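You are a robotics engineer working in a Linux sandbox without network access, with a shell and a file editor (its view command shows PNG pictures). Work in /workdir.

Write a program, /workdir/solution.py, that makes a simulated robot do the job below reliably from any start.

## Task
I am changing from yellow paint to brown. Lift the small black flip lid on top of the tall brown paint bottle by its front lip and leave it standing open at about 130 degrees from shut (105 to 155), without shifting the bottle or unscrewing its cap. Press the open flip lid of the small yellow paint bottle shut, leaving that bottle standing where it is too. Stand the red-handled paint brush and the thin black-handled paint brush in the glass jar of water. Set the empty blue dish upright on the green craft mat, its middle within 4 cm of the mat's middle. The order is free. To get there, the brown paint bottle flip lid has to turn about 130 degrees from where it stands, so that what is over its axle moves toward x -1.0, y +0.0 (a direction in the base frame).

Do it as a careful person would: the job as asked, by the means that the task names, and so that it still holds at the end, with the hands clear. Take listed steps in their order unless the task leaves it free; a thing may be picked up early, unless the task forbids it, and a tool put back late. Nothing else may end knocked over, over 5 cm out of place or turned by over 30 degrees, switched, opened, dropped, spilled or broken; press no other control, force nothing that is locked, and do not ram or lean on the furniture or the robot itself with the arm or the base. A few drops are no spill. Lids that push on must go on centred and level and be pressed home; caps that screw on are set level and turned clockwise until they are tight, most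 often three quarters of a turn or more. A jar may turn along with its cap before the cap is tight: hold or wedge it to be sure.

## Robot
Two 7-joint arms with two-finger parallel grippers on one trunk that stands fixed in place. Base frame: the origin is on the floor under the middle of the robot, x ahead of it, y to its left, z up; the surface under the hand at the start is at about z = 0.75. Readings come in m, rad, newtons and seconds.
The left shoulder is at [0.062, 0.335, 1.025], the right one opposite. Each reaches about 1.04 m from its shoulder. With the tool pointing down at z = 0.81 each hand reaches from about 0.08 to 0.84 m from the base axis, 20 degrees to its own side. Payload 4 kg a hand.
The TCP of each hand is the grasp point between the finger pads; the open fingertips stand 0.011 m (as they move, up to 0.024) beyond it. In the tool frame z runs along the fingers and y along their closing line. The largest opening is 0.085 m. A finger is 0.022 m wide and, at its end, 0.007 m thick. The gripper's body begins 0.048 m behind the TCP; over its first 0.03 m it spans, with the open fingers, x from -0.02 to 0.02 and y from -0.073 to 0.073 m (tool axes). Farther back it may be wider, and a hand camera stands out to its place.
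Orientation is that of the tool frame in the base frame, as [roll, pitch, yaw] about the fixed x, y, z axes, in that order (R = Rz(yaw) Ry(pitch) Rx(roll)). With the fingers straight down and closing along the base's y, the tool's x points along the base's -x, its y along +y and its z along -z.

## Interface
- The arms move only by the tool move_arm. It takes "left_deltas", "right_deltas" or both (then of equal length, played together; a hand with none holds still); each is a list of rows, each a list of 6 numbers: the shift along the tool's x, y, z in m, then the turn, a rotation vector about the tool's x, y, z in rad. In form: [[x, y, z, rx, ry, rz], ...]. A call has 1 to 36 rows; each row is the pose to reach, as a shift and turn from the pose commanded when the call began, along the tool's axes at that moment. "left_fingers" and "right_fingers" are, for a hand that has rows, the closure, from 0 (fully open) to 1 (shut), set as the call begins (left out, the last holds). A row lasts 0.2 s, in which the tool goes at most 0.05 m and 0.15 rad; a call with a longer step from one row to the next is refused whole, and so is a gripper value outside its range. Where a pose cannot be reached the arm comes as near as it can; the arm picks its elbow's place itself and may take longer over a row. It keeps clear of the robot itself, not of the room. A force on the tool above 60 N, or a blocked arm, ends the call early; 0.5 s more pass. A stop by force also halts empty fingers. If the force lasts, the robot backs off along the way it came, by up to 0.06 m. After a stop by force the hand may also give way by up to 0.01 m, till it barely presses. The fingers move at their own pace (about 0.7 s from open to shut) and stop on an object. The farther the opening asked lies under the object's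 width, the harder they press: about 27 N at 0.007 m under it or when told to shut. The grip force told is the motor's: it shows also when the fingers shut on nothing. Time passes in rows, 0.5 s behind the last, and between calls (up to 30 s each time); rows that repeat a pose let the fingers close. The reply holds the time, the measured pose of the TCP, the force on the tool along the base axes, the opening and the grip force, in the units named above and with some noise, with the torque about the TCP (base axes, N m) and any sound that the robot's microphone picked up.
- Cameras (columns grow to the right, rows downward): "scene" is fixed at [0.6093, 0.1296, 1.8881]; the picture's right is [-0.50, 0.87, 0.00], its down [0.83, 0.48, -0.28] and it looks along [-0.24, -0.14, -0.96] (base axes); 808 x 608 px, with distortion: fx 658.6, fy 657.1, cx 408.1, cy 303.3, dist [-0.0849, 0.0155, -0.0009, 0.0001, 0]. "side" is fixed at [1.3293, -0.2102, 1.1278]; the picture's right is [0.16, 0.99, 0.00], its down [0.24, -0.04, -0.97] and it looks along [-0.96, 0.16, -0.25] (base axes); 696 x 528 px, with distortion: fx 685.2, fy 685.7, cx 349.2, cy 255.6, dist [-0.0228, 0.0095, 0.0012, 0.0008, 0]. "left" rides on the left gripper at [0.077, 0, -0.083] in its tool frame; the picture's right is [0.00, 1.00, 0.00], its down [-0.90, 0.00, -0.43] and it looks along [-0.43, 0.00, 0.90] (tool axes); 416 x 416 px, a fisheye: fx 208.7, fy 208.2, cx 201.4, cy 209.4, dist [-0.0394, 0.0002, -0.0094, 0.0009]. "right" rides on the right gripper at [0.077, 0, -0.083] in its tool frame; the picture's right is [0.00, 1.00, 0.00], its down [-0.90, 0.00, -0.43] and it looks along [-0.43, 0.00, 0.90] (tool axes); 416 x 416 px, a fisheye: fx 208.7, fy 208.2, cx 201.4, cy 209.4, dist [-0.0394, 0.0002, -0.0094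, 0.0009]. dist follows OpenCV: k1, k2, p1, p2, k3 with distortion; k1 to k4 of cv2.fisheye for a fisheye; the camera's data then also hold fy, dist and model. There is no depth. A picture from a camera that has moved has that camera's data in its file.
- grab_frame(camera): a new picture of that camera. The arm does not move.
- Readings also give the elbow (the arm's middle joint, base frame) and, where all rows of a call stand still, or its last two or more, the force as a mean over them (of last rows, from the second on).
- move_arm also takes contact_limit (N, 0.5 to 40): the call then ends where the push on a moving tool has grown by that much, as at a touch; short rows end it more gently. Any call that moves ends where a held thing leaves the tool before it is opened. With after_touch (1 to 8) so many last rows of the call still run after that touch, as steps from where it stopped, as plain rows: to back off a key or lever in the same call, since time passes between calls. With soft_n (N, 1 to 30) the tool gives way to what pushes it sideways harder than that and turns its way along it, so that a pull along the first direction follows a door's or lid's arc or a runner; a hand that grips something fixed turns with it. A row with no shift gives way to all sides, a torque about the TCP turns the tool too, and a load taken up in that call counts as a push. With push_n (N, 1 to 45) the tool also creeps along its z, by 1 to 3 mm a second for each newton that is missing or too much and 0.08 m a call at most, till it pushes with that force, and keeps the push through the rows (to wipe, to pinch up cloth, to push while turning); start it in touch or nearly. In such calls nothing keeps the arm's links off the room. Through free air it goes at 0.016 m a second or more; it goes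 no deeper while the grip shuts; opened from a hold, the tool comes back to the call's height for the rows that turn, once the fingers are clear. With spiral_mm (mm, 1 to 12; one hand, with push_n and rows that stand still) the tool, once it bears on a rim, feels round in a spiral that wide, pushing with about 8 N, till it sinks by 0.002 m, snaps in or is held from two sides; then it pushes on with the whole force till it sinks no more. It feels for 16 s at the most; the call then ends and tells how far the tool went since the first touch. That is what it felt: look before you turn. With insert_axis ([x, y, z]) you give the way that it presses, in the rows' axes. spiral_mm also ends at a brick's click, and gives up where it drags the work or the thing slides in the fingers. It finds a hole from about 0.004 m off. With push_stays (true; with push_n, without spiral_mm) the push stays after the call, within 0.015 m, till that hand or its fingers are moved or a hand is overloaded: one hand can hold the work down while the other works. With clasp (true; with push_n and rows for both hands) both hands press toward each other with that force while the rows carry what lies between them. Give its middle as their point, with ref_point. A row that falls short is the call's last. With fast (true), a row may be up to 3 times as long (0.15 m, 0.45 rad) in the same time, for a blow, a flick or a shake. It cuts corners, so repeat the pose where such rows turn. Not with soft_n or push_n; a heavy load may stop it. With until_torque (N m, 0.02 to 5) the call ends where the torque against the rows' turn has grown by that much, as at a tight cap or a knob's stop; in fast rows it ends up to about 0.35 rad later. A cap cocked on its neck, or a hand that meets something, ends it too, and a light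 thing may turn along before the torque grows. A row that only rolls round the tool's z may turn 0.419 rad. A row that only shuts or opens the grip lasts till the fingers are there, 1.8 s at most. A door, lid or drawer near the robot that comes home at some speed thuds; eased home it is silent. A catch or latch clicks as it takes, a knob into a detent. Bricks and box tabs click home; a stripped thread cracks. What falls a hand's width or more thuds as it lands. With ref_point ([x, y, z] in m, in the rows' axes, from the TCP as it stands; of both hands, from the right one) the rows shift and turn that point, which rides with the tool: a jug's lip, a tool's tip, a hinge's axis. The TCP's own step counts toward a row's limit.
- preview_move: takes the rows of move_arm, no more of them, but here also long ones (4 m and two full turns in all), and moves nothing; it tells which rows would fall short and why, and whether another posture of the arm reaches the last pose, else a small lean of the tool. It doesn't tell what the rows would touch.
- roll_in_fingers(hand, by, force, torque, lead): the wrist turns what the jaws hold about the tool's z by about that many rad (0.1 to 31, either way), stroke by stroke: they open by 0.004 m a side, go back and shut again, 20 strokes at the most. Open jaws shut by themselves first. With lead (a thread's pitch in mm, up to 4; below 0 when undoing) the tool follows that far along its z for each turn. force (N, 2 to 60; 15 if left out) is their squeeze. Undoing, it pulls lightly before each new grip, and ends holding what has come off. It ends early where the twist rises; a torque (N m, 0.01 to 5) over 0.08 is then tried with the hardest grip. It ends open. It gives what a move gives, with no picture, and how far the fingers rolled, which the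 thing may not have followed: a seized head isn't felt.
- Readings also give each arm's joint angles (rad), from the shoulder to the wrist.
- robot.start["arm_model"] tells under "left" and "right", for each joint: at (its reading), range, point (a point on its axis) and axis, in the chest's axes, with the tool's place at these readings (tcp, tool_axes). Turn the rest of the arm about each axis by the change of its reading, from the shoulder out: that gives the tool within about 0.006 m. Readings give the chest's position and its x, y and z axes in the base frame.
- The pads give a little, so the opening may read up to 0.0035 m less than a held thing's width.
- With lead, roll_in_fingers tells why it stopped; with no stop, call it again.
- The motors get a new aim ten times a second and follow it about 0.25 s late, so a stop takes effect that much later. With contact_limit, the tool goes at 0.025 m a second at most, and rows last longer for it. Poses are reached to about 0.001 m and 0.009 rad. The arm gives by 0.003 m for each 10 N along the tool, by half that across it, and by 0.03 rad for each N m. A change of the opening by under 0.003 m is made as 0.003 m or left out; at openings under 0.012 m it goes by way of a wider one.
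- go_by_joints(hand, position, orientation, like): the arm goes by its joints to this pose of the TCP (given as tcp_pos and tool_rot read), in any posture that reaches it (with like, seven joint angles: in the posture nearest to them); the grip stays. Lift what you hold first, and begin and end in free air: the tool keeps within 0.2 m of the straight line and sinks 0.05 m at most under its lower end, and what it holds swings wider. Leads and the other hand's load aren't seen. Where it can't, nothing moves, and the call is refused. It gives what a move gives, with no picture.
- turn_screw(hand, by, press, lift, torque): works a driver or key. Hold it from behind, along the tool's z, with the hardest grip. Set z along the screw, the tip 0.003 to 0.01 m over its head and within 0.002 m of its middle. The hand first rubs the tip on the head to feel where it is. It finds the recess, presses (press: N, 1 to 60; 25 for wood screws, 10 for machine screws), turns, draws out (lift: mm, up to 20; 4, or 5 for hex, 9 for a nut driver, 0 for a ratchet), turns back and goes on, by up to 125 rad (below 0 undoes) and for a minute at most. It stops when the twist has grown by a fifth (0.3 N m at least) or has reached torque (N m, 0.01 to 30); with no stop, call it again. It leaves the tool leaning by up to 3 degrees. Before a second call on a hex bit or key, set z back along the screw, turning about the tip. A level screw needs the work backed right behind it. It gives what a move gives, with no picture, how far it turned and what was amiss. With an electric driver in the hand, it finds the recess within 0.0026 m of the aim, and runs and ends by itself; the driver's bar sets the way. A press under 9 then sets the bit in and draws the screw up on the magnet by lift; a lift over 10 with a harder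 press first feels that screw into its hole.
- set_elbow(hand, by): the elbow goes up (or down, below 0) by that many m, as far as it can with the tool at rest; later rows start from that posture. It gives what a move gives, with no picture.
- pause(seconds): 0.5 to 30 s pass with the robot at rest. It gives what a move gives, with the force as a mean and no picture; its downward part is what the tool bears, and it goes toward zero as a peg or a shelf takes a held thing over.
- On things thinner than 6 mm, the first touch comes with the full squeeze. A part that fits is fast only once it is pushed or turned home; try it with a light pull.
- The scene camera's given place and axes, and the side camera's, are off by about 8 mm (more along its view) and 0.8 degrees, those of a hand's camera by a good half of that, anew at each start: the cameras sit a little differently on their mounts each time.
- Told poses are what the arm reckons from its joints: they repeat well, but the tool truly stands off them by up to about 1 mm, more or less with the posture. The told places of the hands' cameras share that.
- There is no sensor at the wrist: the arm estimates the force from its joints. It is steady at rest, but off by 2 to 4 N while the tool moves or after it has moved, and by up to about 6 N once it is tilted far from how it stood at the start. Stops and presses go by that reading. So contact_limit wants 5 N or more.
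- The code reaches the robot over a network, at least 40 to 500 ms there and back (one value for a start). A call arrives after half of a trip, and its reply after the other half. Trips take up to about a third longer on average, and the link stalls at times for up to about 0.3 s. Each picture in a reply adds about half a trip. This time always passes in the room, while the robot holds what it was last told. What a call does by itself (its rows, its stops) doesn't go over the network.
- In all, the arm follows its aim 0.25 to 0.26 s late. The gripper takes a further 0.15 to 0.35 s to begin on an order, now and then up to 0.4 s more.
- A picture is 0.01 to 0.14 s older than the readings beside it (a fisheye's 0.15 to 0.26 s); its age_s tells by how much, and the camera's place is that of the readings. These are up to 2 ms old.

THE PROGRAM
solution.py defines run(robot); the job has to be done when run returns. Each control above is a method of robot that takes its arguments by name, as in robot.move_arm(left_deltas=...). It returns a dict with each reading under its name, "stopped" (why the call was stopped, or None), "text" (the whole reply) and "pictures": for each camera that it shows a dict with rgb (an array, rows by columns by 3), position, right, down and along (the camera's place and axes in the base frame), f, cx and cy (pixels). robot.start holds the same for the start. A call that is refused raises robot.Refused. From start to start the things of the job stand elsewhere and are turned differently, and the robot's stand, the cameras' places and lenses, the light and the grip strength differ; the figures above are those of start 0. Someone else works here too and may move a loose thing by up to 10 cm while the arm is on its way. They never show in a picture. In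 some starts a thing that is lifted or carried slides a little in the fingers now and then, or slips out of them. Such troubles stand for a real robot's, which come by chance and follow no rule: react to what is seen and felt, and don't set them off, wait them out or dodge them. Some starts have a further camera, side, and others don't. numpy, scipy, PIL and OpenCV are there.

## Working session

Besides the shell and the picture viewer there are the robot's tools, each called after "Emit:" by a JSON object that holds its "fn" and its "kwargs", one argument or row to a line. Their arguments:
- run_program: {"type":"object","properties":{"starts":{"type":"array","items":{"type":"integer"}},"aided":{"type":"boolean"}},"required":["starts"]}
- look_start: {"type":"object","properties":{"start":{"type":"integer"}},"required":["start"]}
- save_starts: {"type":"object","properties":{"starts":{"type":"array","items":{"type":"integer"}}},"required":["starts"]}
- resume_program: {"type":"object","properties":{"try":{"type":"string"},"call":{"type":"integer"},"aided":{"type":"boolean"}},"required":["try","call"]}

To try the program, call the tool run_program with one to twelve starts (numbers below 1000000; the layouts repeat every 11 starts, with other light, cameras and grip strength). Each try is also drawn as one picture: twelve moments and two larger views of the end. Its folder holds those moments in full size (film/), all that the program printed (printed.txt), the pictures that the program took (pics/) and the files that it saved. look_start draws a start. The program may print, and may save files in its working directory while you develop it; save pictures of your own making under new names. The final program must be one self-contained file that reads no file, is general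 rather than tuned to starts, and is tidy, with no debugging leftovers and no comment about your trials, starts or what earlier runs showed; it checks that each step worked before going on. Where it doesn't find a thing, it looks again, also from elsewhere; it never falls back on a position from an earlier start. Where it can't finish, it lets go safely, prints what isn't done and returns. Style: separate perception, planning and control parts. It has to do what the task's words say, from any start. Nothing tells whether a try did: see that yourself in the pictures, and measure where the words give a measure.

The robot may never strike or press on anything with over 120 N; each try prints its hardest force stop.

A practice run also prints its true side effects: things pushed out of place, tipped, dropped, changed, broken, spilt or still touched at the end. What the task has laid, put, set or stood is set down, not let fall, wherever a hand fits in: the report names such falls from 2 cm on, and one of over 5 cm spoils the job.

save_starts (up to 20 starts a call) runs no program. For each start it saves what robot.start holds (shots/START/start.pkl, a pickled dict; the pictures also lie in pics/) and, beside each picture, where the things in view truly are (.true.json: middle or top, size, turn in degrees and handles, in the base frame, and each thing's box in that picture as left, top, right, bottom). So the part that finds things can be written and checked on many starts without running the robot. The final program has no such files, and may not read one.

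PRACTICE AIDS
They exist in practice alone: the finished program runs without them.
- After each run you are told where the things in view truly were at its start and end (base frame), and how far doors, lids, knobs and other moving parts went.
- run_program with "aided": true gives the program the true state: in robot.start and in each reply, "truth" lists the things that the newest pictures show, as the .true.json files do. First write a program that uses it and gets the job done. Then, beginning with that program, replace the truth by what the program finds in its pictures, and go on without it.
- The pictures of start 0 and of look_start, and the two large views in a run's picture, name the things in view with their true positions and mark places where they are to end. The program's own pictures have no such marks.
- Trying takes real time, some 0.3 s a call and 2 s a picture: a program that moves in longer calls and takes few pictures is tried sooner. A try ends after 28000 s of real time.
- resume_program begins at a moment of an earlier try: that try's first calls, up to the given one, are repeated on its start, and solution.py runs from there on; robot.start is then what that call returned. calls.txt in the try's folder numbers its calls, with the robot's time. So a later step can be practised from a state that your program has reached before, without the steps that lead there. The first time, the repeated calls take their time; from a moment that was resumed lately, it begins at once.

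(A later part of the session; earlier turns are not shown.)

```bash
cd /workdir; cat src/b_wfind.py src/b_xbrush.py
```

```text
def log_ratio(colours, a, b):
    return np.log((colours[..., a] + 8) / (colours[..., b] + 8))


def blackness(colours):
    warmth = log_ratio(colours, 0, 2)
    return ramp(colours @ LUMA + 90 * np.clip(warmth, 0, 1), 125, 75) * ramp(np.abs(warmth), 0.75, 0.35)


def yellowness(colours):
    return ramp(log_ratio(colours, 0, 2), 0.55, 0.8) * ramp(colours @ LUMA, 80, 120)


def pinkness(colours):
    return ramp(log_ratio(colours, 0, 1) - log_ratio(colours, 1, 2), 0.04, 0.12) * ramp(colours @ LUMA, 90, 125)


def blueness(colours):
    return ramp(log_ratio(colours, 2, 0), -0.15, 0.25) * ramp(log_ratio(colours, 2, 1), -0.08, 0.05)


def deep_blueness(colours):
    return blueness(colours) * ramp(log_ratio(colours, 2, 1), 0.11, 0.18)


def greenness(colours):
    over_blue = log_ratio(colours, 1, 2)
    return ramp(log_ratio(colours, 1, 0), 0.25, 0.45) * ramp(over_blue, -0.02, 0.05) * ramp(over_blue, 0.35, 0.25)


def lightness(colours):
    return np.log(colours @ LUMA + 10)


def darkness(colours):
    return -lightness(colours)


def redness(colours):
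    return log_ratio(colours, 0, 1)


def lack_of_red(colours):
    return -np.log(colours[..., 0] + 10) - redness(colours)


def agreed(views, points, likeness):
    """The mean likeness that the nearer views give each point."""
    total = count = 0
    for view in views:
        colours, seen = view.sample(points)
        seen &= apart(points, view.eye) < 1.3 * (view.eye[2] - points[..., 2])
        total, count = total + likeness(colours) * seen, count + seen
    return total / np.maximum(count, min(3, len(views)))


def ring_mean(image, plan, inner, outer):
    """For each cell, the image's mean between two distances from it."""
    reach = int(outer / plan.cell) + 2
    distance = np.hypot(*np.mgrid[-reach:reach + 1, -reach:reach + 1])
    kernel = np.clip(np.minimum(distance - inner / plan.cell, outer / plan.cell - distance) + 0.5, 0, 1)
    return cv2.filter2D(image.astype(np.float32), -1, kernel / kernel.sum(), borderType=cv2.BORDER_CONSTANT)


def peak(score, plan, z):
    row, column = np.unravel_index(score.argmax(), score.shape)
    return plan.point(row, column, z), float(score[row, column])


def climb(score, steps):
    """The changes, about as large as these steps, that make the score highest."""
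    simplex = np.vstack([np.zeros(len(steps)), np.eye(len(steps))])
    options = dict(initial_simplex=simplex, xatol=0.03, fatol=np.inf, maxfev=100 * len(steps))
    return minimize(lambda x: -score(x * steps), simplex[0], method="Nelder-Mead", options=options).x * steps


class Outlines:
    """Scores the outline of convex solids against a colour in several views."""

    SIZE = 256

    def __init__(self, views, centre, reach, likeness):
        self.crops = []
        for view in views:
            middle = view.project(centre)
            if view.shows(middle):
                scale = 2 * reach / norm(centre - view.eye) * view.focal[0] / self.SIZE
                corner = middle - scale * self.SIZE / 2
                pixels = corner + scale * np.indices((self.SIZE,) * 2)[::-1].transpose(1, 2, 0)
                vote = ((2 * likeness(view.colours(pixels)) - 1) * view.shows(pixels)).astype(np.float32)
                self.crops.append((view, corner, scale, vote))

    def measure(self, solids):
        """For each view, the votes inside the outline and its area."""
        out = []
        for view, corner, scale, vote in self.crops:
            mask = np.zeros(vote.shape, np.uint8)
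            for solid in solids:
                hull = cv2.convexHull(np.round((view.project(solid) - corner) / scale * 16).astype(np.int32))
                cv2.fillConvexPoly(mask, hull, 1, cv2.LINE_8, 4)
            area = cv2.countNonZero(mask)
            out.append((cv2.mean(vote, mask)[0] * area, max(area, 1)))
        return np.reshape(out, (-1, 2))

    def score(self, solids):
        return self.measure(solids)[:, 0].sum()

    def shares(self, solids):
        votes, areas = self.measure(solids).T
        return (votes / areas + 1) / 2


@dataclass(frozen=True)
class Dish:
    """The dish; its opening leans from the vertical by tilt, toward the bearing lean."""
    foot: np.ndarray
    tilt: float = 0.0
    lean: float = 0.0
    radius, FOOT_RADIUS, HEIGHT = 0.036, 0.028, 0.029

    def shifted(self, by):
        return replace(self, foot=self.foot + by)

    def ring(self, height, radius, count=24):
        standing = pose(self.foot, turn([0, 0, self.lean]) @ turn([0, self.tilt, 0]))
        return carry(standing, circle(UP * height, radius, count))

    def solids(self):
        return [np.vstack([self.ring(0, self.FOOT_RADIUS), self.ring(self.HEIGHT, self.radius)])]

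    def placed(self, point):
        """The dish moved so that its middle is over the point and its lowest part level with it."""
        corners = self.solids()[0]
        return self.shifted(point - at_height(corners.mean(0), corners[:, 2].min()))

    def shows_in(self, view):
        """Whether there is blue all round inside its rim."""
        return blueness(view.sample(self.ring(0.025, self.radius - 0.007))[0]).mean() > 0.75


def find_dish(views, table, centre, reach):
    """The dish upright or, if that fits plainly better, tipped or overturned."""
    plan = Plan(centre, reach, 0.002)
    points = plan.points(table + 0.8 * Dish.HEIGHT)
    inside = ring_mean(agreed(views, points, deep_blueness), plan, -1, 0.03)
    spot, score = peak(inside - ring_mean(agreed(views, points, blueness), plan, 0.042, 0.05), plan, table)
    if score < 0.4:
        return None
    outlines = Outlines([view for view in views if apart(view.eye, spot) < 0.3], spot + UP * 0.02, 0.06, blueness)

    def fit(dish):
        return outlines.score(dish.solids())

    def fitted(tilt, lean, freedom):
        def changed(d):
            d = np.r_[d, 0, 0, 0]
            tipped = Dish(spot, np.arccos(np.cos(tilt + d[2])), lean + d[3] + np.pi * (np.sin(tilt + d[2]) < 0))
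            return tipped.placed(spot + [d[0], d[1], abs(d[4])])

        return changed(climb(lambda d: fit(changed(d)), np.array([0.003, 0.003, 0.2, 0.3, 0.002])[:freedom]))

    upright = fitted(0, 0, 2)
    if not outlines.crops or outlines.shares(upright.solids()).mean() > 0.99:
        return upright
    tipped = [fitted(tilt, lean, 5) for tilt in rad([50, 125]) for lean in rad(np.arange(0, 360, 90))]
    other = max([fitted(np.pi, 0, 2)] + tipped, key=fit)
    return other if other.tilt > rad(15) and fit(other) > 1.04 * fit(upright) else upright


@dataclass(frozen=True)
class Jar:
    foot: np.ndarray
    radius, RIM, HEIGHT, FLOOR = 0.035, 0.030, 0.095, 0.007

    @property
    def mouth(self):
        return self.foot + UP * self.HEIGHT

    def solids(self):
        return [np.vstack([circle(self.foot, self.radius), circle(self.mouth, self.radius)])]


def find_jar(views, table, centre, reach):
    """The glass shows by its rim: a thin dark ring that the views agree on at the jar's height."""
    plan, total, count = Plan(centre, reach, 0.0015), 0, 0
    points = plan.points(table + Jar.HEIGHT - 0.001)
    cells = np.indices(plan.shape, np.float32)[::-1].transpose(1, 2, 0)
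    for view in views:
        colours, seen = view.sample(points)
        shade, arcs = blur(darkness(colours), 0.6), 0
        for way in circle(np.zeros(3), 1 / plan.cell, 28)[:, :2].astype(np.float32):
            inner, rim, outer = (cv2.remap(shade, cells + way * (Jar.RIM + off), None, cv2.INTER_LINEAR)
                                 for off in (-0.004, 0, 0.004))
            arcs = arcs + np.maximum(np.tanh((rim - np.maximum(inner, outer)) / 0.06), -0.5) / 28
        slant = apart(points, view.eye) / (view.eye[2] - points[..., 2])
        weight = shrink(seen, Jar.RIM / plan.cell) * ramp(slant, 1.2, 0.5)
        total, count = total + np.maximum(arcs, 0) * weight, count + weight
    score = total / np.maximum(count, 0.6 * min(len(views), 3))
    spot, best = peak(score, plan, table)
    return Jar(spot) if best > 0.3 else None


@dataclass(frozen=True)
class Mat:
    foot: np.ndarray
    SIZE, HEIGHT = (0.216, 0.166), 0.002

    def solids(self):
        return []


def find_mat(views, table, centre, reach):
    """Fits the mat's rectangle to the green, so that a covered part doesn't move its middle."""
    plan = Plan(centre, reach, 0.003)
    green = greenness(fused(views, plan.points(table + 0.002), 0.4)[0]).astype(np.float32)
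    offsets, best = Plan((0, 0), 0.15, plan.cell).points(0.0), (None, 0.0)
    for angle in rad(np.arange(0, 180, 3)):
        inside = (np.abs(offsets @ turn([0, 0, angle]))[..., :2] < np.divide(Mat.SIZE, 2)).all(-1)
        score = cv2.filter2D(green, -1, inside / inside.sum(), borderType=cv2.BORDER_CONSTANT)
        best = max(best, peak(score, plan, table), key=lambda found: found[1])
    return Mat(best[0]) if best[1] > 0.4 else None


@dataclass(frozen=True)
class Bottle:
    """A paint bottle; front is the bearing of its shut lid's lip, and swing how far the lid stands open."""
    radius: float
    shoulder: float
    cap_radius: float
    cap_top: float
    hinge: float
    colour: object
    foot: np.ndarray = None
    front: float = 0.0
    swing: float = 0.0
    LID, LIP, WIDEST = 0.005, 0.0022, rad(165)

    @property
    def pivot(self):
        return self.foot + UP * self.cap_top - heading(self.front) * self.hinge

    def on_lid(self, points, swing):
        """Points given from the pivot of the shut lid (ahead, left, up), once it has swung open so far."""
        return carry(pose(self.pivot, turn([0, 0, self.front]) @ turn([0, -swing, 0])), points)

    def top(self):
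        cap = [circle(self.foot + UP * (self.cap_top - drop), self.cap_radius) for drop in (0, 0.014)]
        lid = [circle([self.hinge, 0, rise], self.cap_radius) for rise in (0, self.LID)]
        lip = itertools.product((self.hinge, self.hinge + self.cap_radius + self.LIP), (-0.005, 0.005), (0.002, 0.004))
        strap = itertools.product((self.hinge - self.cap_radius - 0.0007, self.hinge), (-0.004, 0.004), (0, 0.003))
        return [np.vstack(cap)] + [self.on_lid(part, self.swing) for part in (np.vstack(lid), list(lip), list(strap))]

    def solids(self):
        return [np.vstack([circle(self.foot + UP * z, self.radius) for z in (0, self.shoulder)])] + self.top()


BROWN = Bottle(radius=0.026, shoulder=0.126, cap_radius=0.0132, cap_top=0.146, hinge=0.0143, colour=pinkness)
YELLOW = Bottle(radius=0.017, shoulder=0.072, cap_radius=0.012, cap_top=0.092, hinge=0.0123, colour=yellowness)


def find_bottle(kind, views, table, centre, reach):
    """A black cap at the bottle's height, over a shoulder of its colour."""
    plan = Plan(centre, reach, 0.002)
    black = agreed(views, plan.points(table + kind.cap_top), blackness)
    cap = ring_mean(black, plan, -1, 0.8 * kind.cap_radius) - ring_mean(black, plan, 0.022, 0.03)
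    body = agreed(views, plan.points(table + kind.shoulder), kind.colour)
    body = ring_mean(body, plan, kind.cap_radius, kind.radius)
    spot, score = peak(cap * ramp(body, 0, 0.3), plan, table)
    return replace(kind, foot=spot) if score > 0.3 else None


def fit_lid(bottle, views, fronts):
    """The bottle with its place, its lid's bearing (near one of fronts) and its swing fitted to close views."""
    table, outlines = bottle.foot[2], Outlines(views, bottle.foot + UP * bottle.cap_top, 0.045, blackness)
    plain = outlines.shares(bottle.top()[:1]) > 0.6
    outlines.crops = list(itertools.compress(outlines.crops, plain))
    if len(outlines.crops) < 2:
        return None

    def changed(start, d):
        foot = at_height(start.foot + d[:3], np.clip(start.foot[2] + d[2], table - 0.0015, table + 0.0015))
        return replace(start, foot=foot, front=start.front + d[3], swing=min(abs(start.swing + d[4]), Bottle.WIDEST))

    def refined(start):
        steps = np.array([0.001, 0.001, 0.001, 0.15, 0.15])
        return changed(start, climb(lambda d: outlines.score(changed(start, d).top()), steps))

    def best(options):
        return max(options, key=lambda option: outlines.score(option.top()))

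    swings = rad(np.arange(0, 180, 15))
    for _ in range(2):
        bottle = refined(best(replace(bottle, front=front, swing=swing) for front in fronts for swing in swings))
    if len(fronts) > 1:
        about = replace(bottle, front=bottle.front + np.pi, foot=bottle.foot + heading(bottle.front) * 0.0005)
        bottle = best([bottle, refined(about)])
    return bottle


@dataclass(frozen=True)
class Brush:
    """A paint brush, or an array of guesses at one; axis runs from the bristles' tip to the handle's end.

    colour is the measure by which its handle stands out, and plain the value above which that is beyond doubt.
    """
    length: float
    head: float
    thick: float
    thin: float
    colour: object
    plain: float
    tip: np.ndarray = None
    axis: np.ndarray = None
    LYING = 0.004

    @property
    def foot(self):
        return self.at(self.length / 2)

    def at(self, along):
        return self.tip + np.asarray(along)[..., None] * self.axis

    def girth(self, along):
        """The radius at this distance from the tip."""
        return np.interp(along, [self.head + 0.02, self.length], [self.thick / 2, self.thin / 2])

    def moved(self, T):
        return replace(self, tip=carry(T, self.tip), axis=T[:3, :3] @ self.axis)

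    def shifted(self, by):
        return replace(self, tip=self.tip + by)

    def solids(self):
        section = circle(np.zeros(3), 1, 4) @ frame(self.axis, [0.3, 0.5, 0.8]).T
        return [np.vstack([self.at(end) + self.girth(end) * section for end in (0, self.length)])]


RED = Brush(length=0.19, head=0.05, thick=0.010, thin=0.005, colour=redness, plain=0.7)
BLACK = Brush(length=0.18, head=0.05, thick=0.0075, thin=0.0035, colour=lack_of_red, plain=-4.65)


def ridge(middle, one_side, other_side):
    return np.tanh((middle - np.maximum(one_side, other_side)) / 0.2)


def brush_marks(brush, view, along):
    """How much each place stands out from both its sides as it should (past the ends, not), and whether it shows."""
    spine = brush.at(along)
    aside = unit(np.cross(brush.axis, spine - view.eye))
    wide = brush.girth(along) + np.where(along < 0.02, 0.007, 0.003)
    colours, seen = view.sample(spine + np.multiply.outer([0, -0.35, 0.35, -1, 1], aside * wide[:, None]))
    value = np.where(along < brush.head, lightness(colours), brush.colour(colours))
    marks = ridge(value[:3].mean(0), value[3], value[4])
    return np.where((along > 0) & (along < brush.length), marks, -np.maximum(marks, 0)), seen.all(0)


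def brush_score(brush, views, start, end, step=0.002, share=1.0):
    """How well the views show this stretch of the brush, up to 1; this share of the stretch has to be in sight."""
    along, scores = np.arange(start + step / 2, end, step), []
    for view in views:
        marks, seen = brush_marks(brush, view, along)
        scores.append(np.mean(marks * seen, -1) / np.maximum(np.mean(seen, -1), share))
    return np.mean(scores, 0)


def spot_brushes(kind, views, plan, z):
    """The few best thin level bars of the handle's colour that run on into a light head."""
    colours, count = fused(views, plan.points(z))
    shown = shrink(count >= min(len(views), 2), 6)
    layers = blur(np.dstack([kind.colour(colours), lightness(colours), ramp(colours @ LUMA, 200, 160), shown]), 0.7)
    side = int(np.hypot(*plan.shape))
    handle, head = int((kind.length - kind.head) / plan.cell), int(kind.head / plan.cell)
    flank, found = round((kind.thick / 2 + 0.003) / plan.cell), []
    for angle in rad(np.arange(0, 180, 2)):
        R = turn([0, 0, angle])[:2, :2]
        warp = np.column_stack([R, np.array(plan.shape[::-1]) / 2 - R @ [side / 2, side / 2]])
        turned = cv2.warpAffine(layers, warp, (side, side), flags=cv2.INTER_LINEAR | cv2.WARP_INVERSE_MAP)
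        sides = np.roll(turned, flank, 0), np.roll(turned, -flank, 0)
        marks = ridge(turned, *sides) * np.minimum(*sides)[..., 3:]
        marks[..., 0] *= 0.5 + 0.5 * np.maximum(*sides)[..., 2]
        bars = [cv2.blur(marks[..., i], (size, 1)) for i, size in enumerate((handle, head))]
        for way in (1, -1):
            score = np.roll(bars[0], -way * ((handle + head) // 2), 1) * (0.25 + np.maximum(bars[1], 0))
            row, column = np.unravel_index(score.argmax(), score.shape)
            x, y = warp @ [column - way * head / 2, row, 1]
            found.append((score[row, column], replace(kind, tip=plan.point(y, x, z), axis=way * heading(angle))))
    best = []
    for score, brush in sorted(found, key=lambda option: -option[0]):
        is_new = all(apart(brush.tip, other.tip) > 0.025 or brush.axis @ other.axis < 0.95 for other in best)
        if score > 0.15 and is_new:
            best.append(brush)
    return best[:3]


def find_brush(kind, views, table, centre, reach):
    """A brush that lies on the table or, if that fits plainly better, on something low."""
    plan, best, most = Plan(centre, np.add(reach, kind.length / 4), 0.0015), None, 0.65
    for rise in (Brush.LYING, 0.015, 0.03):
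        for guess in spot_brushes(kind, views, plan, table + rise):
            near = [view for view in views if apart(view.eye, guess.foot) < 0.2]
            flat = replace(guess, tip=at_height(guess.tip, table + Brush.LYING))
            for start, level, doubt in ((flat, True, 0), (guess, False, 0.07)) if near else ():
                brush = fit_brush(start, near, level)
                head, handle = (brush_score(brush, near, *ends) for ends in ((0, kind.head), (kind.head, kind.length)))
                score = np.sqrt(max(head, 0) * max(handle, 0)) - doubt
                if score > most and brush.at([0, kind.length])[:, 2].min() > table - 0.003:
                    best, most = brush, score
        if most > 0.75:
            break
    return best


def fit_brush(brush, views, level=True):
    """A lying brush fitted closely to the views; if level, the heights of its ends stay."""
    aside = unit(np.cross(UP, brush.axis))

    def changed(d):
        rises = (0, 0) if level else d[3:]
        tip = brush.tip + aside * d[0] + brush.axis * d[2] + UP * rises[0]
        end = brush.at(brush.length + d[2]) + aside * d[1] + UP * rises[1]
        return replace(brush, tip=tip, axis=unit(end - tip))

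    steps = np.array([0.0015, 0.0015, 0.003] + [0.003, 0.003] * (not level))
    return changed(climb(lambda d: brush_score(changed(d), views, -0.012, brush.length + 0.012), steps))


def find_standing(kind, views, jar):
    """A brush that stands on the jar's floor and comes out of its mouth."""
    floor, inside = jar.foot + UP * Jar.FLOOR, Jar.RIM - 0.003
    guesses = np.array(list(itertools.product(disc(floor, inside, 0.007), disc(jar.mouth, inside, 0.0025))))

    def fit(brush, step=0.002):
        return brush_score(brush, views, kind.head + 0.02, kind.length, step)

    def through_mouth(tip, crossing):
        return replace(kind, tip=tip, axis=unit(crossing - tip))

    def refined(tip, crossing):
        def changed(d):
            off = tip + [*d[:2], 0] - floor
            return through_mouth(floor + unit(off) * min(norm(off), Jar.RIM), crossing + [*d[2:], 0])

        return changed(climb(lambda d: fit(changed(d)), np.array([0.003, 0.003, 0.001, 0.001])))

    scores = fit(through_mouth(guesses[:, :1], guesses[:, 1:]), 0.008)
    best = max((refined(*guess) for guess in guesses[np.argsort(-scores)[:3]]), key=fit)
    return best if fit(best) > 0.55 else None


def sits_as_taken(held, view):
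    """Whether the handle of a held brush shows up to both its ends, which draw in if it turns in the fingers."""
    spine = held.at(np.arange(held.head, held.length, 0.0005))
    pixels = view.project(carry(view.tool, [spine + [0, aside, 0] for aside in (0, -0.0015, 0.0015)]))
    handle = pixels[0, held.colour(view.colours(pixels)).max(0) > held.plain]
    return (norm(handle - pixels[0, 0]) < 12).any() and (norm(handle - pixels[0, -1]) < 25).any()


def finger_room(brush, views, along):
    """For each place along a lying brush, the bare width left and right of it over a finger's breadth."""
    run, off = np.arange(-0.02, brush.length + 0.02, 0.001), np.arange(0.0015, 0.025, 0.0005)
    aside, rooms = unit(np.cross(UP, brush.axis)), []
    bleeding = np.interp(off, [0.003, 0.009], [1.0, 0.25])
    for side in (1, -1):
        points = brush.at(run)[:, None] + side * aside * (brush.girth(run)[:, None] + off)[..., None]
        taken = blur(foreign(fused(views, points)[0], tint=bleeding, shade=1.3), 1) > 1
        taken[:, :3] &= taken[:, 3:4]
        taken[:, -1] = True
        room = ndimage.median_filter(off[taken.argmax(1)], 3)
        rooms.append(np.interp(along, run, ndimage.minimum_filter1d(room, 25)))
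    return np.array(rooms)


BRUSHES = {"red brush": RED, "black brush": BLACK}
FINDERS = {
    "yellow bottle": partial(find_bottle, YELLOW), "brown bottle": partial(find_bottle, BROWN),
    "dish": find_dish, "mat": find_mat, "jar": find_jar,
    **{name: partial(find_brush, kind) for name, kind in BRUSHES.items()},
}


class Scene:
    """What is known of the table: the job's things by name, and everything else as clutter."""

    def __init__(self, views, table):
        self.table = calibrate(views, table)
        self.mosaic = Mosaic(views, self.table)
        self.things = {name: finder(views, self.table, *WORKSPACE) for name, finder in FINDERS.items()}
        plan, heights = standing_heights(views, self.mosaic)
        floor = plan.points(self.table)
        for thing in self.things.values():
            if hasattr(thing, "radius"):
                heights[apart(floor, thing.foot) < thing.radius + 0.008] = 0
        self.clutter = np.vstack([floor[heights > level] + UP * level for level in np.arange(0.004, 0.18, 0.006)])
        bare = (blur(foreign(self.mosaic.colours), 1) < 0.9) & (self.mosaic.count > 2)
        self.elbow_room = cv2.distanceTransform(bare.astype(np.uint8), cv2.DIST_L2, 5) * self.mosaic.plan.cell

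    def surfaces(self, without):
        """Points on everything that stands on the table but the one thing."""
        solids = [solid for name, thing in self.things.items() if thing and name != without for solid in thing.solids()]
        return np.vstack([self.clutter] + [np.linspace(*np.split(solid, 2), 40).reshape(-1, 3) for solid in solids])

    def bare_round(self, points):
        """How far the bare table reaches round these points."""
        return self.mosaic.plan.read(self.elbow_room, points)
```

```bash
cd /workdir; cat src/c_kin.py src/c_plan.py
```

```text
# ======================================================================================
# Planning
# ======================================================================================

WRIST = 0.31
ARM_SPAN = 0.728
OVERHEAD = 0.24
FINGER = 0.007
RELEASE = 0.025
BERTH = 0.018
HANDLE = np.arange(0.124, 0.1561, 0.004)
NECK = np.arange(0.036, 0.0761, 0.004)

# For the left hand, mirrored for the right: where the camera is, where it looks, the tool's azimuth.
SURVEY = [
    ((0.32, 0.36), (0.50, 0.30), 90), ((0.30, 0.10), (0.45, 0.15), 40), ((0.50, 0.02), (0.52, 0.18), 90),
    ((0.48, 0.24), (0.48, 0.24), 110), ((0.68, 0.14), (0.68, 0.14), 150), ((0.72, 0.36), (0.72, 0.36), 190),
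    ((0.52, 0.36), (0.66, 0.30), 240), ((0.50, 0.48), (0.50, 0.32), 130),
]


class Kinematics:
    """An arm's joints, solved with the elbow on top."""

    FREE = [0, 1, 3, 4, 5, 6]

    def __init__(self, start, hand):
        model = start["arm_model"][hand]
        chest = pose(start["chest position"], np.transpose(start["chest axes"]))
        self.zero = np.array(model["at"])
        self.low, self.high = np.transpose(model["range"])
        self.points = carry(chest, model["point"])
        self.axes = unit(np.array(model["axis"]) @ chest[:3, :3].T)
        self.tool = chest @ pose(model["tcp"], frame(model["tool_axes"][2], model["tool_axes"][0]))
        self.shoulder = self.points[1]

    def forward(self, joints):
        """The tool's pose, and each joint's point and axis."""
        R, t = np.eye(3), np.zeros(3)
        points, axes = np.empty((7, 3)), np.empty((7, 3))
        for i, angle in enumerate(joints - self.zero):
            points[i], axes[i] = R @ self.points[i] + t, R @ self.axes[i]
            R = R @ turn(self.axes[i] * angle)
            t = points[i] - R @ self.points[i]
        return pose(t, R) @ self.tool, points, axes

    def spans(self, T):
        return 0.25 < norm(backed(T, WRIST)[:3, 3] - self.shoulder) < ARM_SPAN

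    def spanned(self, T):
        """The pose, moved toward the shoulder or from it as little as the arm's length needs."""
        inward = unit(at_height(self.shoulder - backed(T, WRIST)[:3, 3], 0))
        options = (shifted(T, inward * by) for by in sorted(np.arange(-25, 50) / 100, key=abs))
        return next(filter(self.spans, options), T)

    def above(self, T, table):
        return self.spanned(overhead(T, table))

    def solve(self, T, joints):
        """The joint angles for a pose, found from these on and not held to their ranges, or None."""
        joints = joints.copy()
        for _ in range(60):
            now, points, axes = self.forward(joints)
            error = np.r_[T[:3, 3] - now[:3, 3], 0.3 * turn_vector(T[:3, :3] @ now[:3, :3].T)]
            if norm(error) < 1e-3:
                return joints
            J = np.vstack([np.cross(axes, now[:3, 3] - points).T, 0.3 * axes.T])[:, self.FREE]
            step = np.linalg.solve(J.T @ J + 1e-4 * np.eye(6), J.T @ error)
            joints[self.FREE] += step / max(1.0, np.abs(step).max() / 0.4)
        return None

    def posture(self, poses, near):
        """(joint angles at the first pose, least room to a joint's end along the way), or None."""
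        if not all(self.spans(T) for T in poses):
            return None
        facing = bearing(backed(poses[0], WRIST)[:3, 3] - self.shoulder) * self.axes[0, 2]
        track = [np.array([facing, 0.6, 0, 1.4, 0, 1.1, 0])]
        for T in [poses[0]] + through(poses, 0.08, 0.2):
            track.append(self.solve(T, track[-1]))
            if track[-1] is None:
                return None
        track, options = np.array(track[1:]), []
        if len(track) > 1 and np.abs(np.diff(track, axis=0)).max() > 1.0:
            return None
        for q in (track, track * [1, 1, 1, 1, 1, -1, 1] + [0, 0, 0, 0, np.pi, 0, np.pi]):
            q = q - 2 * np.pi * np.round((q.min(0) + q.max(0)) / (4 * np.pi))
            room = np.minimum(q - self.low, self.high - q).min()
            options.append((min(room, 0.3) - 0.02 * np.abs(q[0] - near).sum(), room, q[0]))
        _, room, joints = max(options, key=lambda option: option[0])
        return (joints, room) if room > 0.03 else None


def hand_spheres(opening):
    """Spheres (x, y, z, radius) in the tool's frame that cover the hand and the wrist."""
    tip, half = fingertip(opening), opening / 2
    finger = [(x, half + 0.003, tip - back, 0.005) for x in (-0.006, 0.006) for back in (0.005, 0.014, 0.023)]
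    finger += [(0, half + 0.01, tip - 0.04, 0.013), (0, 0.025 + 0.75 * half, tip - 0.055, 0.016),
               (0, 0.044 + 0.3 * half, -0.062, 0.02), (0, 0.035, -0.08, 0.025), (0.055, 0.025, -0.16, 0.026)]
    body = [(0, 0, -0.075, 0.03), (0, 0, -0.11, 0.04), (-0.04, 0, -0.11, 0.022), (0.05, 0, -0.11, 0.025),
            (0.081, 0, -0.108, 0.025)]
    wrist = np.linspace((0, 0, -0.15, 0.05), (0, 0, -WRIST, 0.062), 5)
    return np.vstack([finger, np.multiply(finger, [1, -1, 1, 1]), body, wrist])


def laden(opening, load):
    """The hand's spheres with small ones on these points of the tool's frame."""
    return np.vstack([hand_spheres(opening), np.column_stack([load, np.full(len(load), 0.005)])])


def overhead(T, table):
    """The pose, raised till the hand is over everything on the table."""
    spheres = hand_spheres(FULL_OPENING)
    lowest = (carry(T, spheres[:, :3])[:, 2] - spheres[:, 3]).min()
    return shifted(T, UP * max(table + OVERHEAD - lowest, 0))


def parked(hand, table):
    return pose([0.25, SIDE[hand] * 0.62, table + 0.33], tool(SIDE[hand] * rad(170)))


def survey_poses(hand, table, aside=(0, 0, 0)):
    mirror, poses = np.array([1, SIDE[hand], 1]), []
    for eye, target, azimuth in SURVEY:
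        eye, target = (at_height(eye, table + 0.36) + aside) * mirror, at_height(target, table) * mirror
        poses.append(putting(CAMERA[:3, 3], eye, frame(target - eye, -heading(SIDE[hand] * rad(azimuth)))))
    return poses


def close_poses(hand, point, height):
    """Four poses from which the camera looks down on a point."""
    s = SIDE[hand]
    eyes = at_height(point, height) + [[0, s * 0.06, 0], [-0.07, -s * 0.05, 0], [0, 0, 0], [0.07, -s * 0.05, 0]]
    return [putting(CAMERA[:3, 3], eye, tool(s * rad(110))) for eye in eyes]


def swung(A, B, yaw):
    """Poses from A to B that get there by turning this far about the vertical."""
    rest = turn_vector(A[:3, :3].T @ turn(-yaw * UP) @ B[:3, :3])
    return [pose(A[:3, 3] + k * (B[:3, 3] - A[:3, 3]), turn(k * yaw * UP) @ A[:3, :3] @ turn(k * rest))
            for k in np.linspace(0, 1, 2 + int(abs(yaw) / 0.5))]


@dataclass
class Leg:
    """Poses to go through, the spheres that ride with the tool, and the room wanted round them."""
    poses: list
    spheres: np.ndarray
    room: float


@dataclass
class Way:
    """One way for a hand to do something, as legs by name."""
    hand: str
    cost: float
    legs: dict
    pinch: object = None

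    def __getitem__(self, name):
        return self.legs[name].poses

    @property
    def poses(self):
        return [T for leg in self.legs.values() for T in leg.poses]

    def surfaces(self):
        """Points on the hand all along the way."""
        outward = np.vstack([np.eye(3), -np.eye(3), unit(list(itertools.product((1, -1), repeat=3)))])
        return np.vstack([carry(T, (leg.spheres[:, None, :3] + leg.spheres[:, None, 3:] * outward).reshape(-1, 3))
                          for leg in self.legs.values() for T in leg.poses])

    def resembles(self, other):
        pairs = [(way.poses[0], way.poses[len(way.poses) // 2], way.poses[-1]) for way in (self, other)]
        return self.hand == other.hand and all(angle_between(A, B) < 0.35 for A, B in zip(*pairs))


def by_cost(cost, *choices):
    """All combinations of the choices as (cost, combination), the cheapest first."""
    return sorted(((cost(*option), option) for option in itertools.product(*choices)), key=lambda pair: pair[0])


def choose(ways, surfaces, table, kinematics, failed):
    """Of ways in order of cost, the one whose cost, lack of room and likeness to failed ones are least, or None."""
    tree = cKDTree(surfaces)

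    def lack(leg):
        centres = np.array([carry(T, leg.spheres[:, :3]) for T in leg.poses[:1] + through(leg.poses, 0.015, 0.12)])
        radii, distance = leg.spheres[:, 3], tree.query(centres, distance_upper_bound=0.09)[0]
        gap = (np.where(radii > 0.01, np.minimum(distance, centres[..., 2] - table), distance) - radii).min()
        return max(leg.room - gap, 0) + 3 * max(-gap, 0)

    best, least = None, 0.15
    for way in ways:
        if way.cost >= least:
            break
        arm = kinematics[way.hand]
        if not all(map(arm.spans, way.poses)):
            continue
        total = way.cost + sum(penalty for other, penalty in failed if way.resembles(other))
        for leg in way.legs.values():
            total += lack(leg) if total < least else 0
        posture = total < least and arm.posture([arm.above(way.poses[0], table)] + way.poses, np.zeros(7))
        if posture:
            total += np.interp(posture[1], [0.03, 0.12, 0.3], [0.05, 0.008, 0])
            if total < least:
                best, least = way, total
    return best


def nearer_hand(point):
    return "left" if point[1] > 0 else "right"


def shutting_ways(bottle):
    """The side of the shut fingers sweeps the lid over from behind; then their tips press it home."""
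    ahead, spheres = heading(bottle.front), hand_spheres(0)
    edges = [bottle.on_lid([0.021, 0, bottle.LID], swing) for swing in rad(np.arange(105, 9, -5))]
    lid = bottle.on_lid([[0.027, 0, 0], [0.027, 0, bottle.LID]], max(bottle.swing, rad(105)))
    behind = at_height(lid[1] - ahead * 0.009, min(edges[0][2], lid[:, 2].max() - 0.005))
    home = bottle.foot + ahead * 0.008 + UP * (bottle.cap_top - 0.004)

    def price(hand, azimuth, lean):
        return 0.02 * (hand != nearer_hand(home)) + 0.01 * (1 + SIDE[hand] * np.sin(azimuth)) + abs(lean) / 20

    for cost, (hand, azimuth, lean) in by_cost(price, SIDE, bottle.front + rad([90, -90]), rad([0, 12, -12])):
        R = tool(azimuth, lean)
        over, start, *sweep, end = (putting([0, 0, fingertip(0)], point - ahead * FINGER, R)
                                    for point in [behind + UP * 0.06, behind, *edges, home])
        yield Way(hand, cost, {"approach": Leg([over, start], spheres, 0.01), "sweep": Leg(sweep, spheres, 0.005),
                               "press": Leg([end], spheres, 0.005)})


def lifting_ways(bottle, bite):
    """A level finger slides up the cap's front, lifts the lip and follows the lid's edge, which keeps it off the spout.

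    The finger's upper edge is given ahead of the cap's middle, over its top, and backed along the finger.
    """
    ahead, cap, spheres = heading(bottle.front), bottle.cap_radius, hand_spheres(FULL_OPENING)
    arc = [(x - bottle.hinge, z, 0) for x, z, _ in (cap + bottle.hinge) * heading(rad(np.linspace(28, 118, 15)))]
    edges = {
        "approach": [(cap + 0.012, -0.003, 0.06), (cap + 0.012, -0.003, 0), (cap + 0.006, -0.003, 0)],
        "touch": [(cap - bite, -0.003, 0)], "lift": [(cap - bite, 0.012, 0)] + arc[:8], "swing": arc[8:],
        "leave": [(0, 0.039, 0), (0, 0.05, 0.1)],
    }
    for cost, (hand, side) in by_cost(lambda hand, side: 0.005 * (side != SIDE[hand]), SIDE, (1, -1)):
        R = tool(bottle.front - side * np.pi / 2, np.pi / 2, side * np.pi / 2)
        edge = R.T @ (-ahead * 0.011 - UP * FULL_OPENING / 2) + [0, 0, fingertip(FULL_OPENING) - 0.009]

        def placed(x, z, back):
            return backed(putting(edge, bottle.foot + ahead * x + UP * (bottle.cap_top + z), R), back)

        legs = {name: Leg([placed(*point) for point in points], spheres, 0.005) for name, points in edges.items()}
        yield Way(hand, cost, legs)


def holding_ways(bottle, hand, toward):
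    """A hand takes the bottle by its body, its fingers pointing about this way."""
    spheres = hand_spheres(2 * bottle.radius + BERTH)

    def price(off, tilt):
        return abs(off) / 60 + abs(tilt - rad(78)) / 30

    for cost, (off, tilt) in by_cost(price, rad(np.arange(-90, 91, 3)), rad([78, 66, 86])):
        grasp = putting([0, 0, 0.005], bottle.foot + UP * (bottle.shoulder - 0.015), tool(toward + off, tilt, np.pi))
        yield Way(hand, cost, {"approach": Leg([backed(grasp, 0.08), grasp], spheres, 0.01)})


def dish_ways(dish, goal):
    """The fingers take the dish across its rim, right it if it is tipped, and carry it as low as is clear."""
    spheres, rim = hand_spheres(FULL_OPENING), dish.ring(Dish.HEIGHT - 0.001, 0, 1)[0]
    hold = at_height(rim, max(rim[2], goal[2] + 0.016))
    outline = np.vstack([dish.ring(height, Dish.radius - 0.005, 10) for height in (0.005, Dish.HEIGHT - 0.005)])
    azimuths = [dish.lean + np.pi] if 0 < dish.tilt < np.pi else rad(np.arange(0, 360, 15))

    def price(hand, tilt, azimuth, roll, twist, rise):
        return max(tilt, dish.tilt - tilt) / 60 + abs(twist) / 100 + rise / 10

    choices = by_cost(price, SIDE, rad([0, 15, 30, 40, 55, 70]), azimuths, (0, np.pi),
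                      rad([0, 45, -45, 90, -90, 180]), (0.06, 0.08, 0.1, 0.14, 0.2))
    for cost, (hand, tilt, azimuth, roll, twist, rise) in choices:
        grasp, R = pose(hold, tool(azimuth, tilt, roll)), tool(azimuth + twist, max(tilt - dish.tilt, rad(-55)), roll)
        corners = carry(np.linalg.inv(grasp), dish.solids()[0]) @ R.T
        place = pose(goal - at_height(corners.mean(0), corners[:, 2].min()), R)
        lifted, over = shifted(grasp, UP * rise), shifted(place, UP * rise)
        yield Way(hand, cost, {
            "approach": Leg([backed(grasp, 0.1), grasp], spheres, 0.008),
            "lift": Leg([grasp, lifted], spheres, 0.005),
            "carry": Leg([lifted, over], laden(FULL_OPENING, carry(np.linalg.inv(grasp), outline)), 0.025),
            "lower": Leg([over, place], spheres, 0.005),
            "leave": Leg([place, backed(place, 0.07)], spheres, 0.005),
        })


@dataclass
class Pinch:
    """Where to take a lying brush: how far from its tip, the opening, the offset to its left, the slack left,
    and whether the bristles are on the camera's side (1) or on the other (-1)."""
    along: float
    opening: float
    offset: float
    slack: float
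    side: int


def best_pinch(brush, places, rooms):
    """The place with most slack for the fingers; of equally roomy ones, that nearest the brush's middle."""
    slacks = np.minimum(rooms - FINGER, 0.012)
    best = np.argmax(np.minimum(slacks.min(0), 0.009) - 0.005 * np.abs(places - brush.length / 2))
    faces = brush.girth(places[best]) + np.maximum(slacks[:, best], 0.002) / 2
    faces[faces.argmax()] += max(0.013 - faces.sum(), 0)
    side = 1 if places[best] > brush.length / 2 else -1
    return Pinch(places[best], faces.sum(), (faces[0] - faces[1]) / 2, slacks[:, best].min(), side)


def brush_frame(brush, fingers):
    return pose(brush.tip, frame(brush.axis, fingers))


def holding(held, brush, fingers):
    """The tool's pose that puts a brush given in the tool's frame on one in the base frame."""
    return brush_frame(brush, fingers) @ np.linalg.inv(brush_frame(held, UP))


def pinched(brush, pinch):
    """The brush in the tool's frame."""
    tip = np.array([pinch.side * pinch.along, 0, fingertip(0.006) - Brush.LYING])
    return replace(brush, tip=tip, axis=np.array([-pinch.side, 0.0, 0.0]))


def pinch_pose(brush, pinch, kinematics):
    """Fingers down beside the brush, leaning about it as little as the arm's length needs."""
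    aside = unit(np.cross(UP, brush.axis))
    outward = aside * np.sign(aside @ (brush.foot - kinematics.shoulder))
    for lean in rad([0, 4, 8, 14]):
        T = shifted(holding(pinched(brush, pinch), brush, outward * np.tan(lean) - UP), aside * pinch.offset)
        if kinematics.spans(backed(T, 0.08)):
            break
    return T


def taking_legs(grasp, pinch, lifted):
    return {"approach": Leg([backed(grasp, 0.08), grasp], hand_spheres(pinch.opening), -1),
            "lift": Leg([shifted(grasp, UP * 0.03), lifted], hand_spheres(0.006), 0.005)}


def standing_ways(brush, pinch, jar, kinematics):
    """The brush goes level to over the jar, swings bristles down and goes in, leaning as it will rest.

    It is carried so high that it clears the jar even if it should come to hang from the fingers.
    """
    pinches = {side: replace(pinch, side=side) for side in (1, -1)}
    helds = {side: pinched(brush, pinches[side]) for side in pinches}
    loads = {side: laden(0.006, helds[side].at(np.arange(0.005, brush.length, 0.012))) for side in pinches}
    grasps = {(hand, side): pinch_pose(brush, pinches[side], kinematics[hand]) for hand in SIDE for side in pinches}

    def price(hand, side, yaw, lean, aside, rise):
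        unhandy = 0.03 * (hand != nearer_hand(jar.foot)) + 0.012 * (side != pinch.side)
        return unhandy + abs(yaw) / 600 + (rad(22) - lean) / 30 + abs(aside) / 4 + rise / 15

    choices = by_cost(price, SIDE, pinches, rad(np.arange(-270, 271, 15)), rad([22, 15]),
                      (0, 0.008, -0.008, 0.013, -0.013), (0, 0.04, 0.08))
    for cost, (hand, side, yaw, lean, aside, rise) in choices:
        grasp, spheres, ahead = grasps[hand, side], loads[side], heading(bearing(brush.axis) + yaw)
        lifted = kinematics[hand].spanned(pose(at_height(grasp[:3, 3], jar.foot[2] + 0.277), grasp[:3, :3]))
        level = putting(CAMERA[:3, 3], jar.foot + UP * 0.36, tool(bearing(side * ahead)))
        mouth, axis = jar.mouth + np.cross(UP, ahead) * aside, UP * np.cos(lean) + ahead * np.sin(lean)
        floor = at_height(mouth, jar.foot[2] + Jar.FLOOR) - ahead * np.sqrt(0.019 ** 2 - aside ** 2)
        over, entry, end = (holding(helds[side], replace(brush, tip=tip, axis=axis), ahead)
                            for tip in (mouth + UP * (0.03 + rise), mouth, floor))
        yield Way(hand, cost, taking_legs(grasp, pinch, lifted) | {
            "carry": Leg(swung(lifted, level, yaw), spheres, 0.02), "swing": Leg([level, over], spheres, 0.012),
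            "lower": Leg([over, entry, end], spheres, 0.005),
            "leave": Leg([end, backed(end, 0.06)], hand_spheres(RELEASE), 0.012),
        }, pinches[side])


def returning_ways(hand, grasp, pinch):
    """The fingers come down leaning toward the bristles, so that a brush that hangs from them slides out flat."""
    tips = [0, 0, fingertip(0.006)]
    for tilt in rad([40, 30, 20, 0]):
        poses = [putting(tips, carry(grasp, tips) + UP * rise, grasp[:3, :3] @ turn([0, pinch.side * tilt * share, 0]))
                 for rise, share in ((0.2, 1), (0.09, 1), (0.02, 0))]
        yield Way(hand, (rad(40) - tilt) / 20, {"lower": Leg(poses, hand_spheres(0.006), 0.005)})


def laying_ways(brush, pinch, scene, kinematics):
    """The brush is laid on bare table among the job's things, where its handle can be taken."""
    hand, held = nearer_hand(scene.things["jar"].foot), pinched(brush, pinch)
    spheres = laden(0.006, held.at(np.arange(0.005, brush.length, 0.012)))
    grasp = pinch_pose(brush, pinch, kinematics[hand])
    bounds = cv2.convexHull(np.array([thing.foot[:2] for thing in scene.things.values() if thing], np.float32))
    spots = [spot for spot in Plan(*WORKSPACE, 0.015).points(scene.table + Brush.LYING).reshape(-1, 3)
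             if cv2.pointPolygonTest(bounds, spot[:2].tolist(), True) > -0.05 and scene.bare_round(spot[None]) > 0.012]
    along = np.arange(0, brush.length + 0.001, 0.01)
    wanted = np.where((along > HANDLE[0] - 0.012) | (np.abs(along - pinch.along) < 0.012), 0.026, 0.014)

    def laid(spot, yaw):
        axis = heading(bearing(brush.axis) + yaw)
        return replace(brush, tip=spot - axis * brush.length / 2, axis=axis)

    def price(spot, yaw, rise):
        lack = np.maximum(wanted - scene.bare_round(laid(spot, yaw).at(along)), 0).max()
        return 3 * lack + apart(spot, brush.foot) / 40 + abs(yaw) / 400 + rise / 20

    for cost, (spot, yaw, rise) in by_cost(price, spots, rad(np.arange(-165, 181, 15)), (0.06, 0.14, 0.2)):
        place = holding(held, laid(spot, yaw), -UP)
        lifted, over = kinematics[hand].spanned(shifted(grasp, UP * rise)), shifted(place, UP * rise)
        again = [shifted(place, laid(spot, yaw).axis * (HANDLE[0] - pinch.along) + UP * z) for z in (0.08, 0.01)]
        yield Way(hand, cost, taking_legs(grasp, pinch, lifted) | {
            "carry": Leg(swung(lifted, over, yaw), spheres, 0.02),
            "lower": Leg([over, shifted(place, UP * 0.01)], spheres, 0.012),
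            "leave": Leg([backed(place, 0.06)] + again, hand_spheres(RELEASE), 0.012),
        }, pinch)
```

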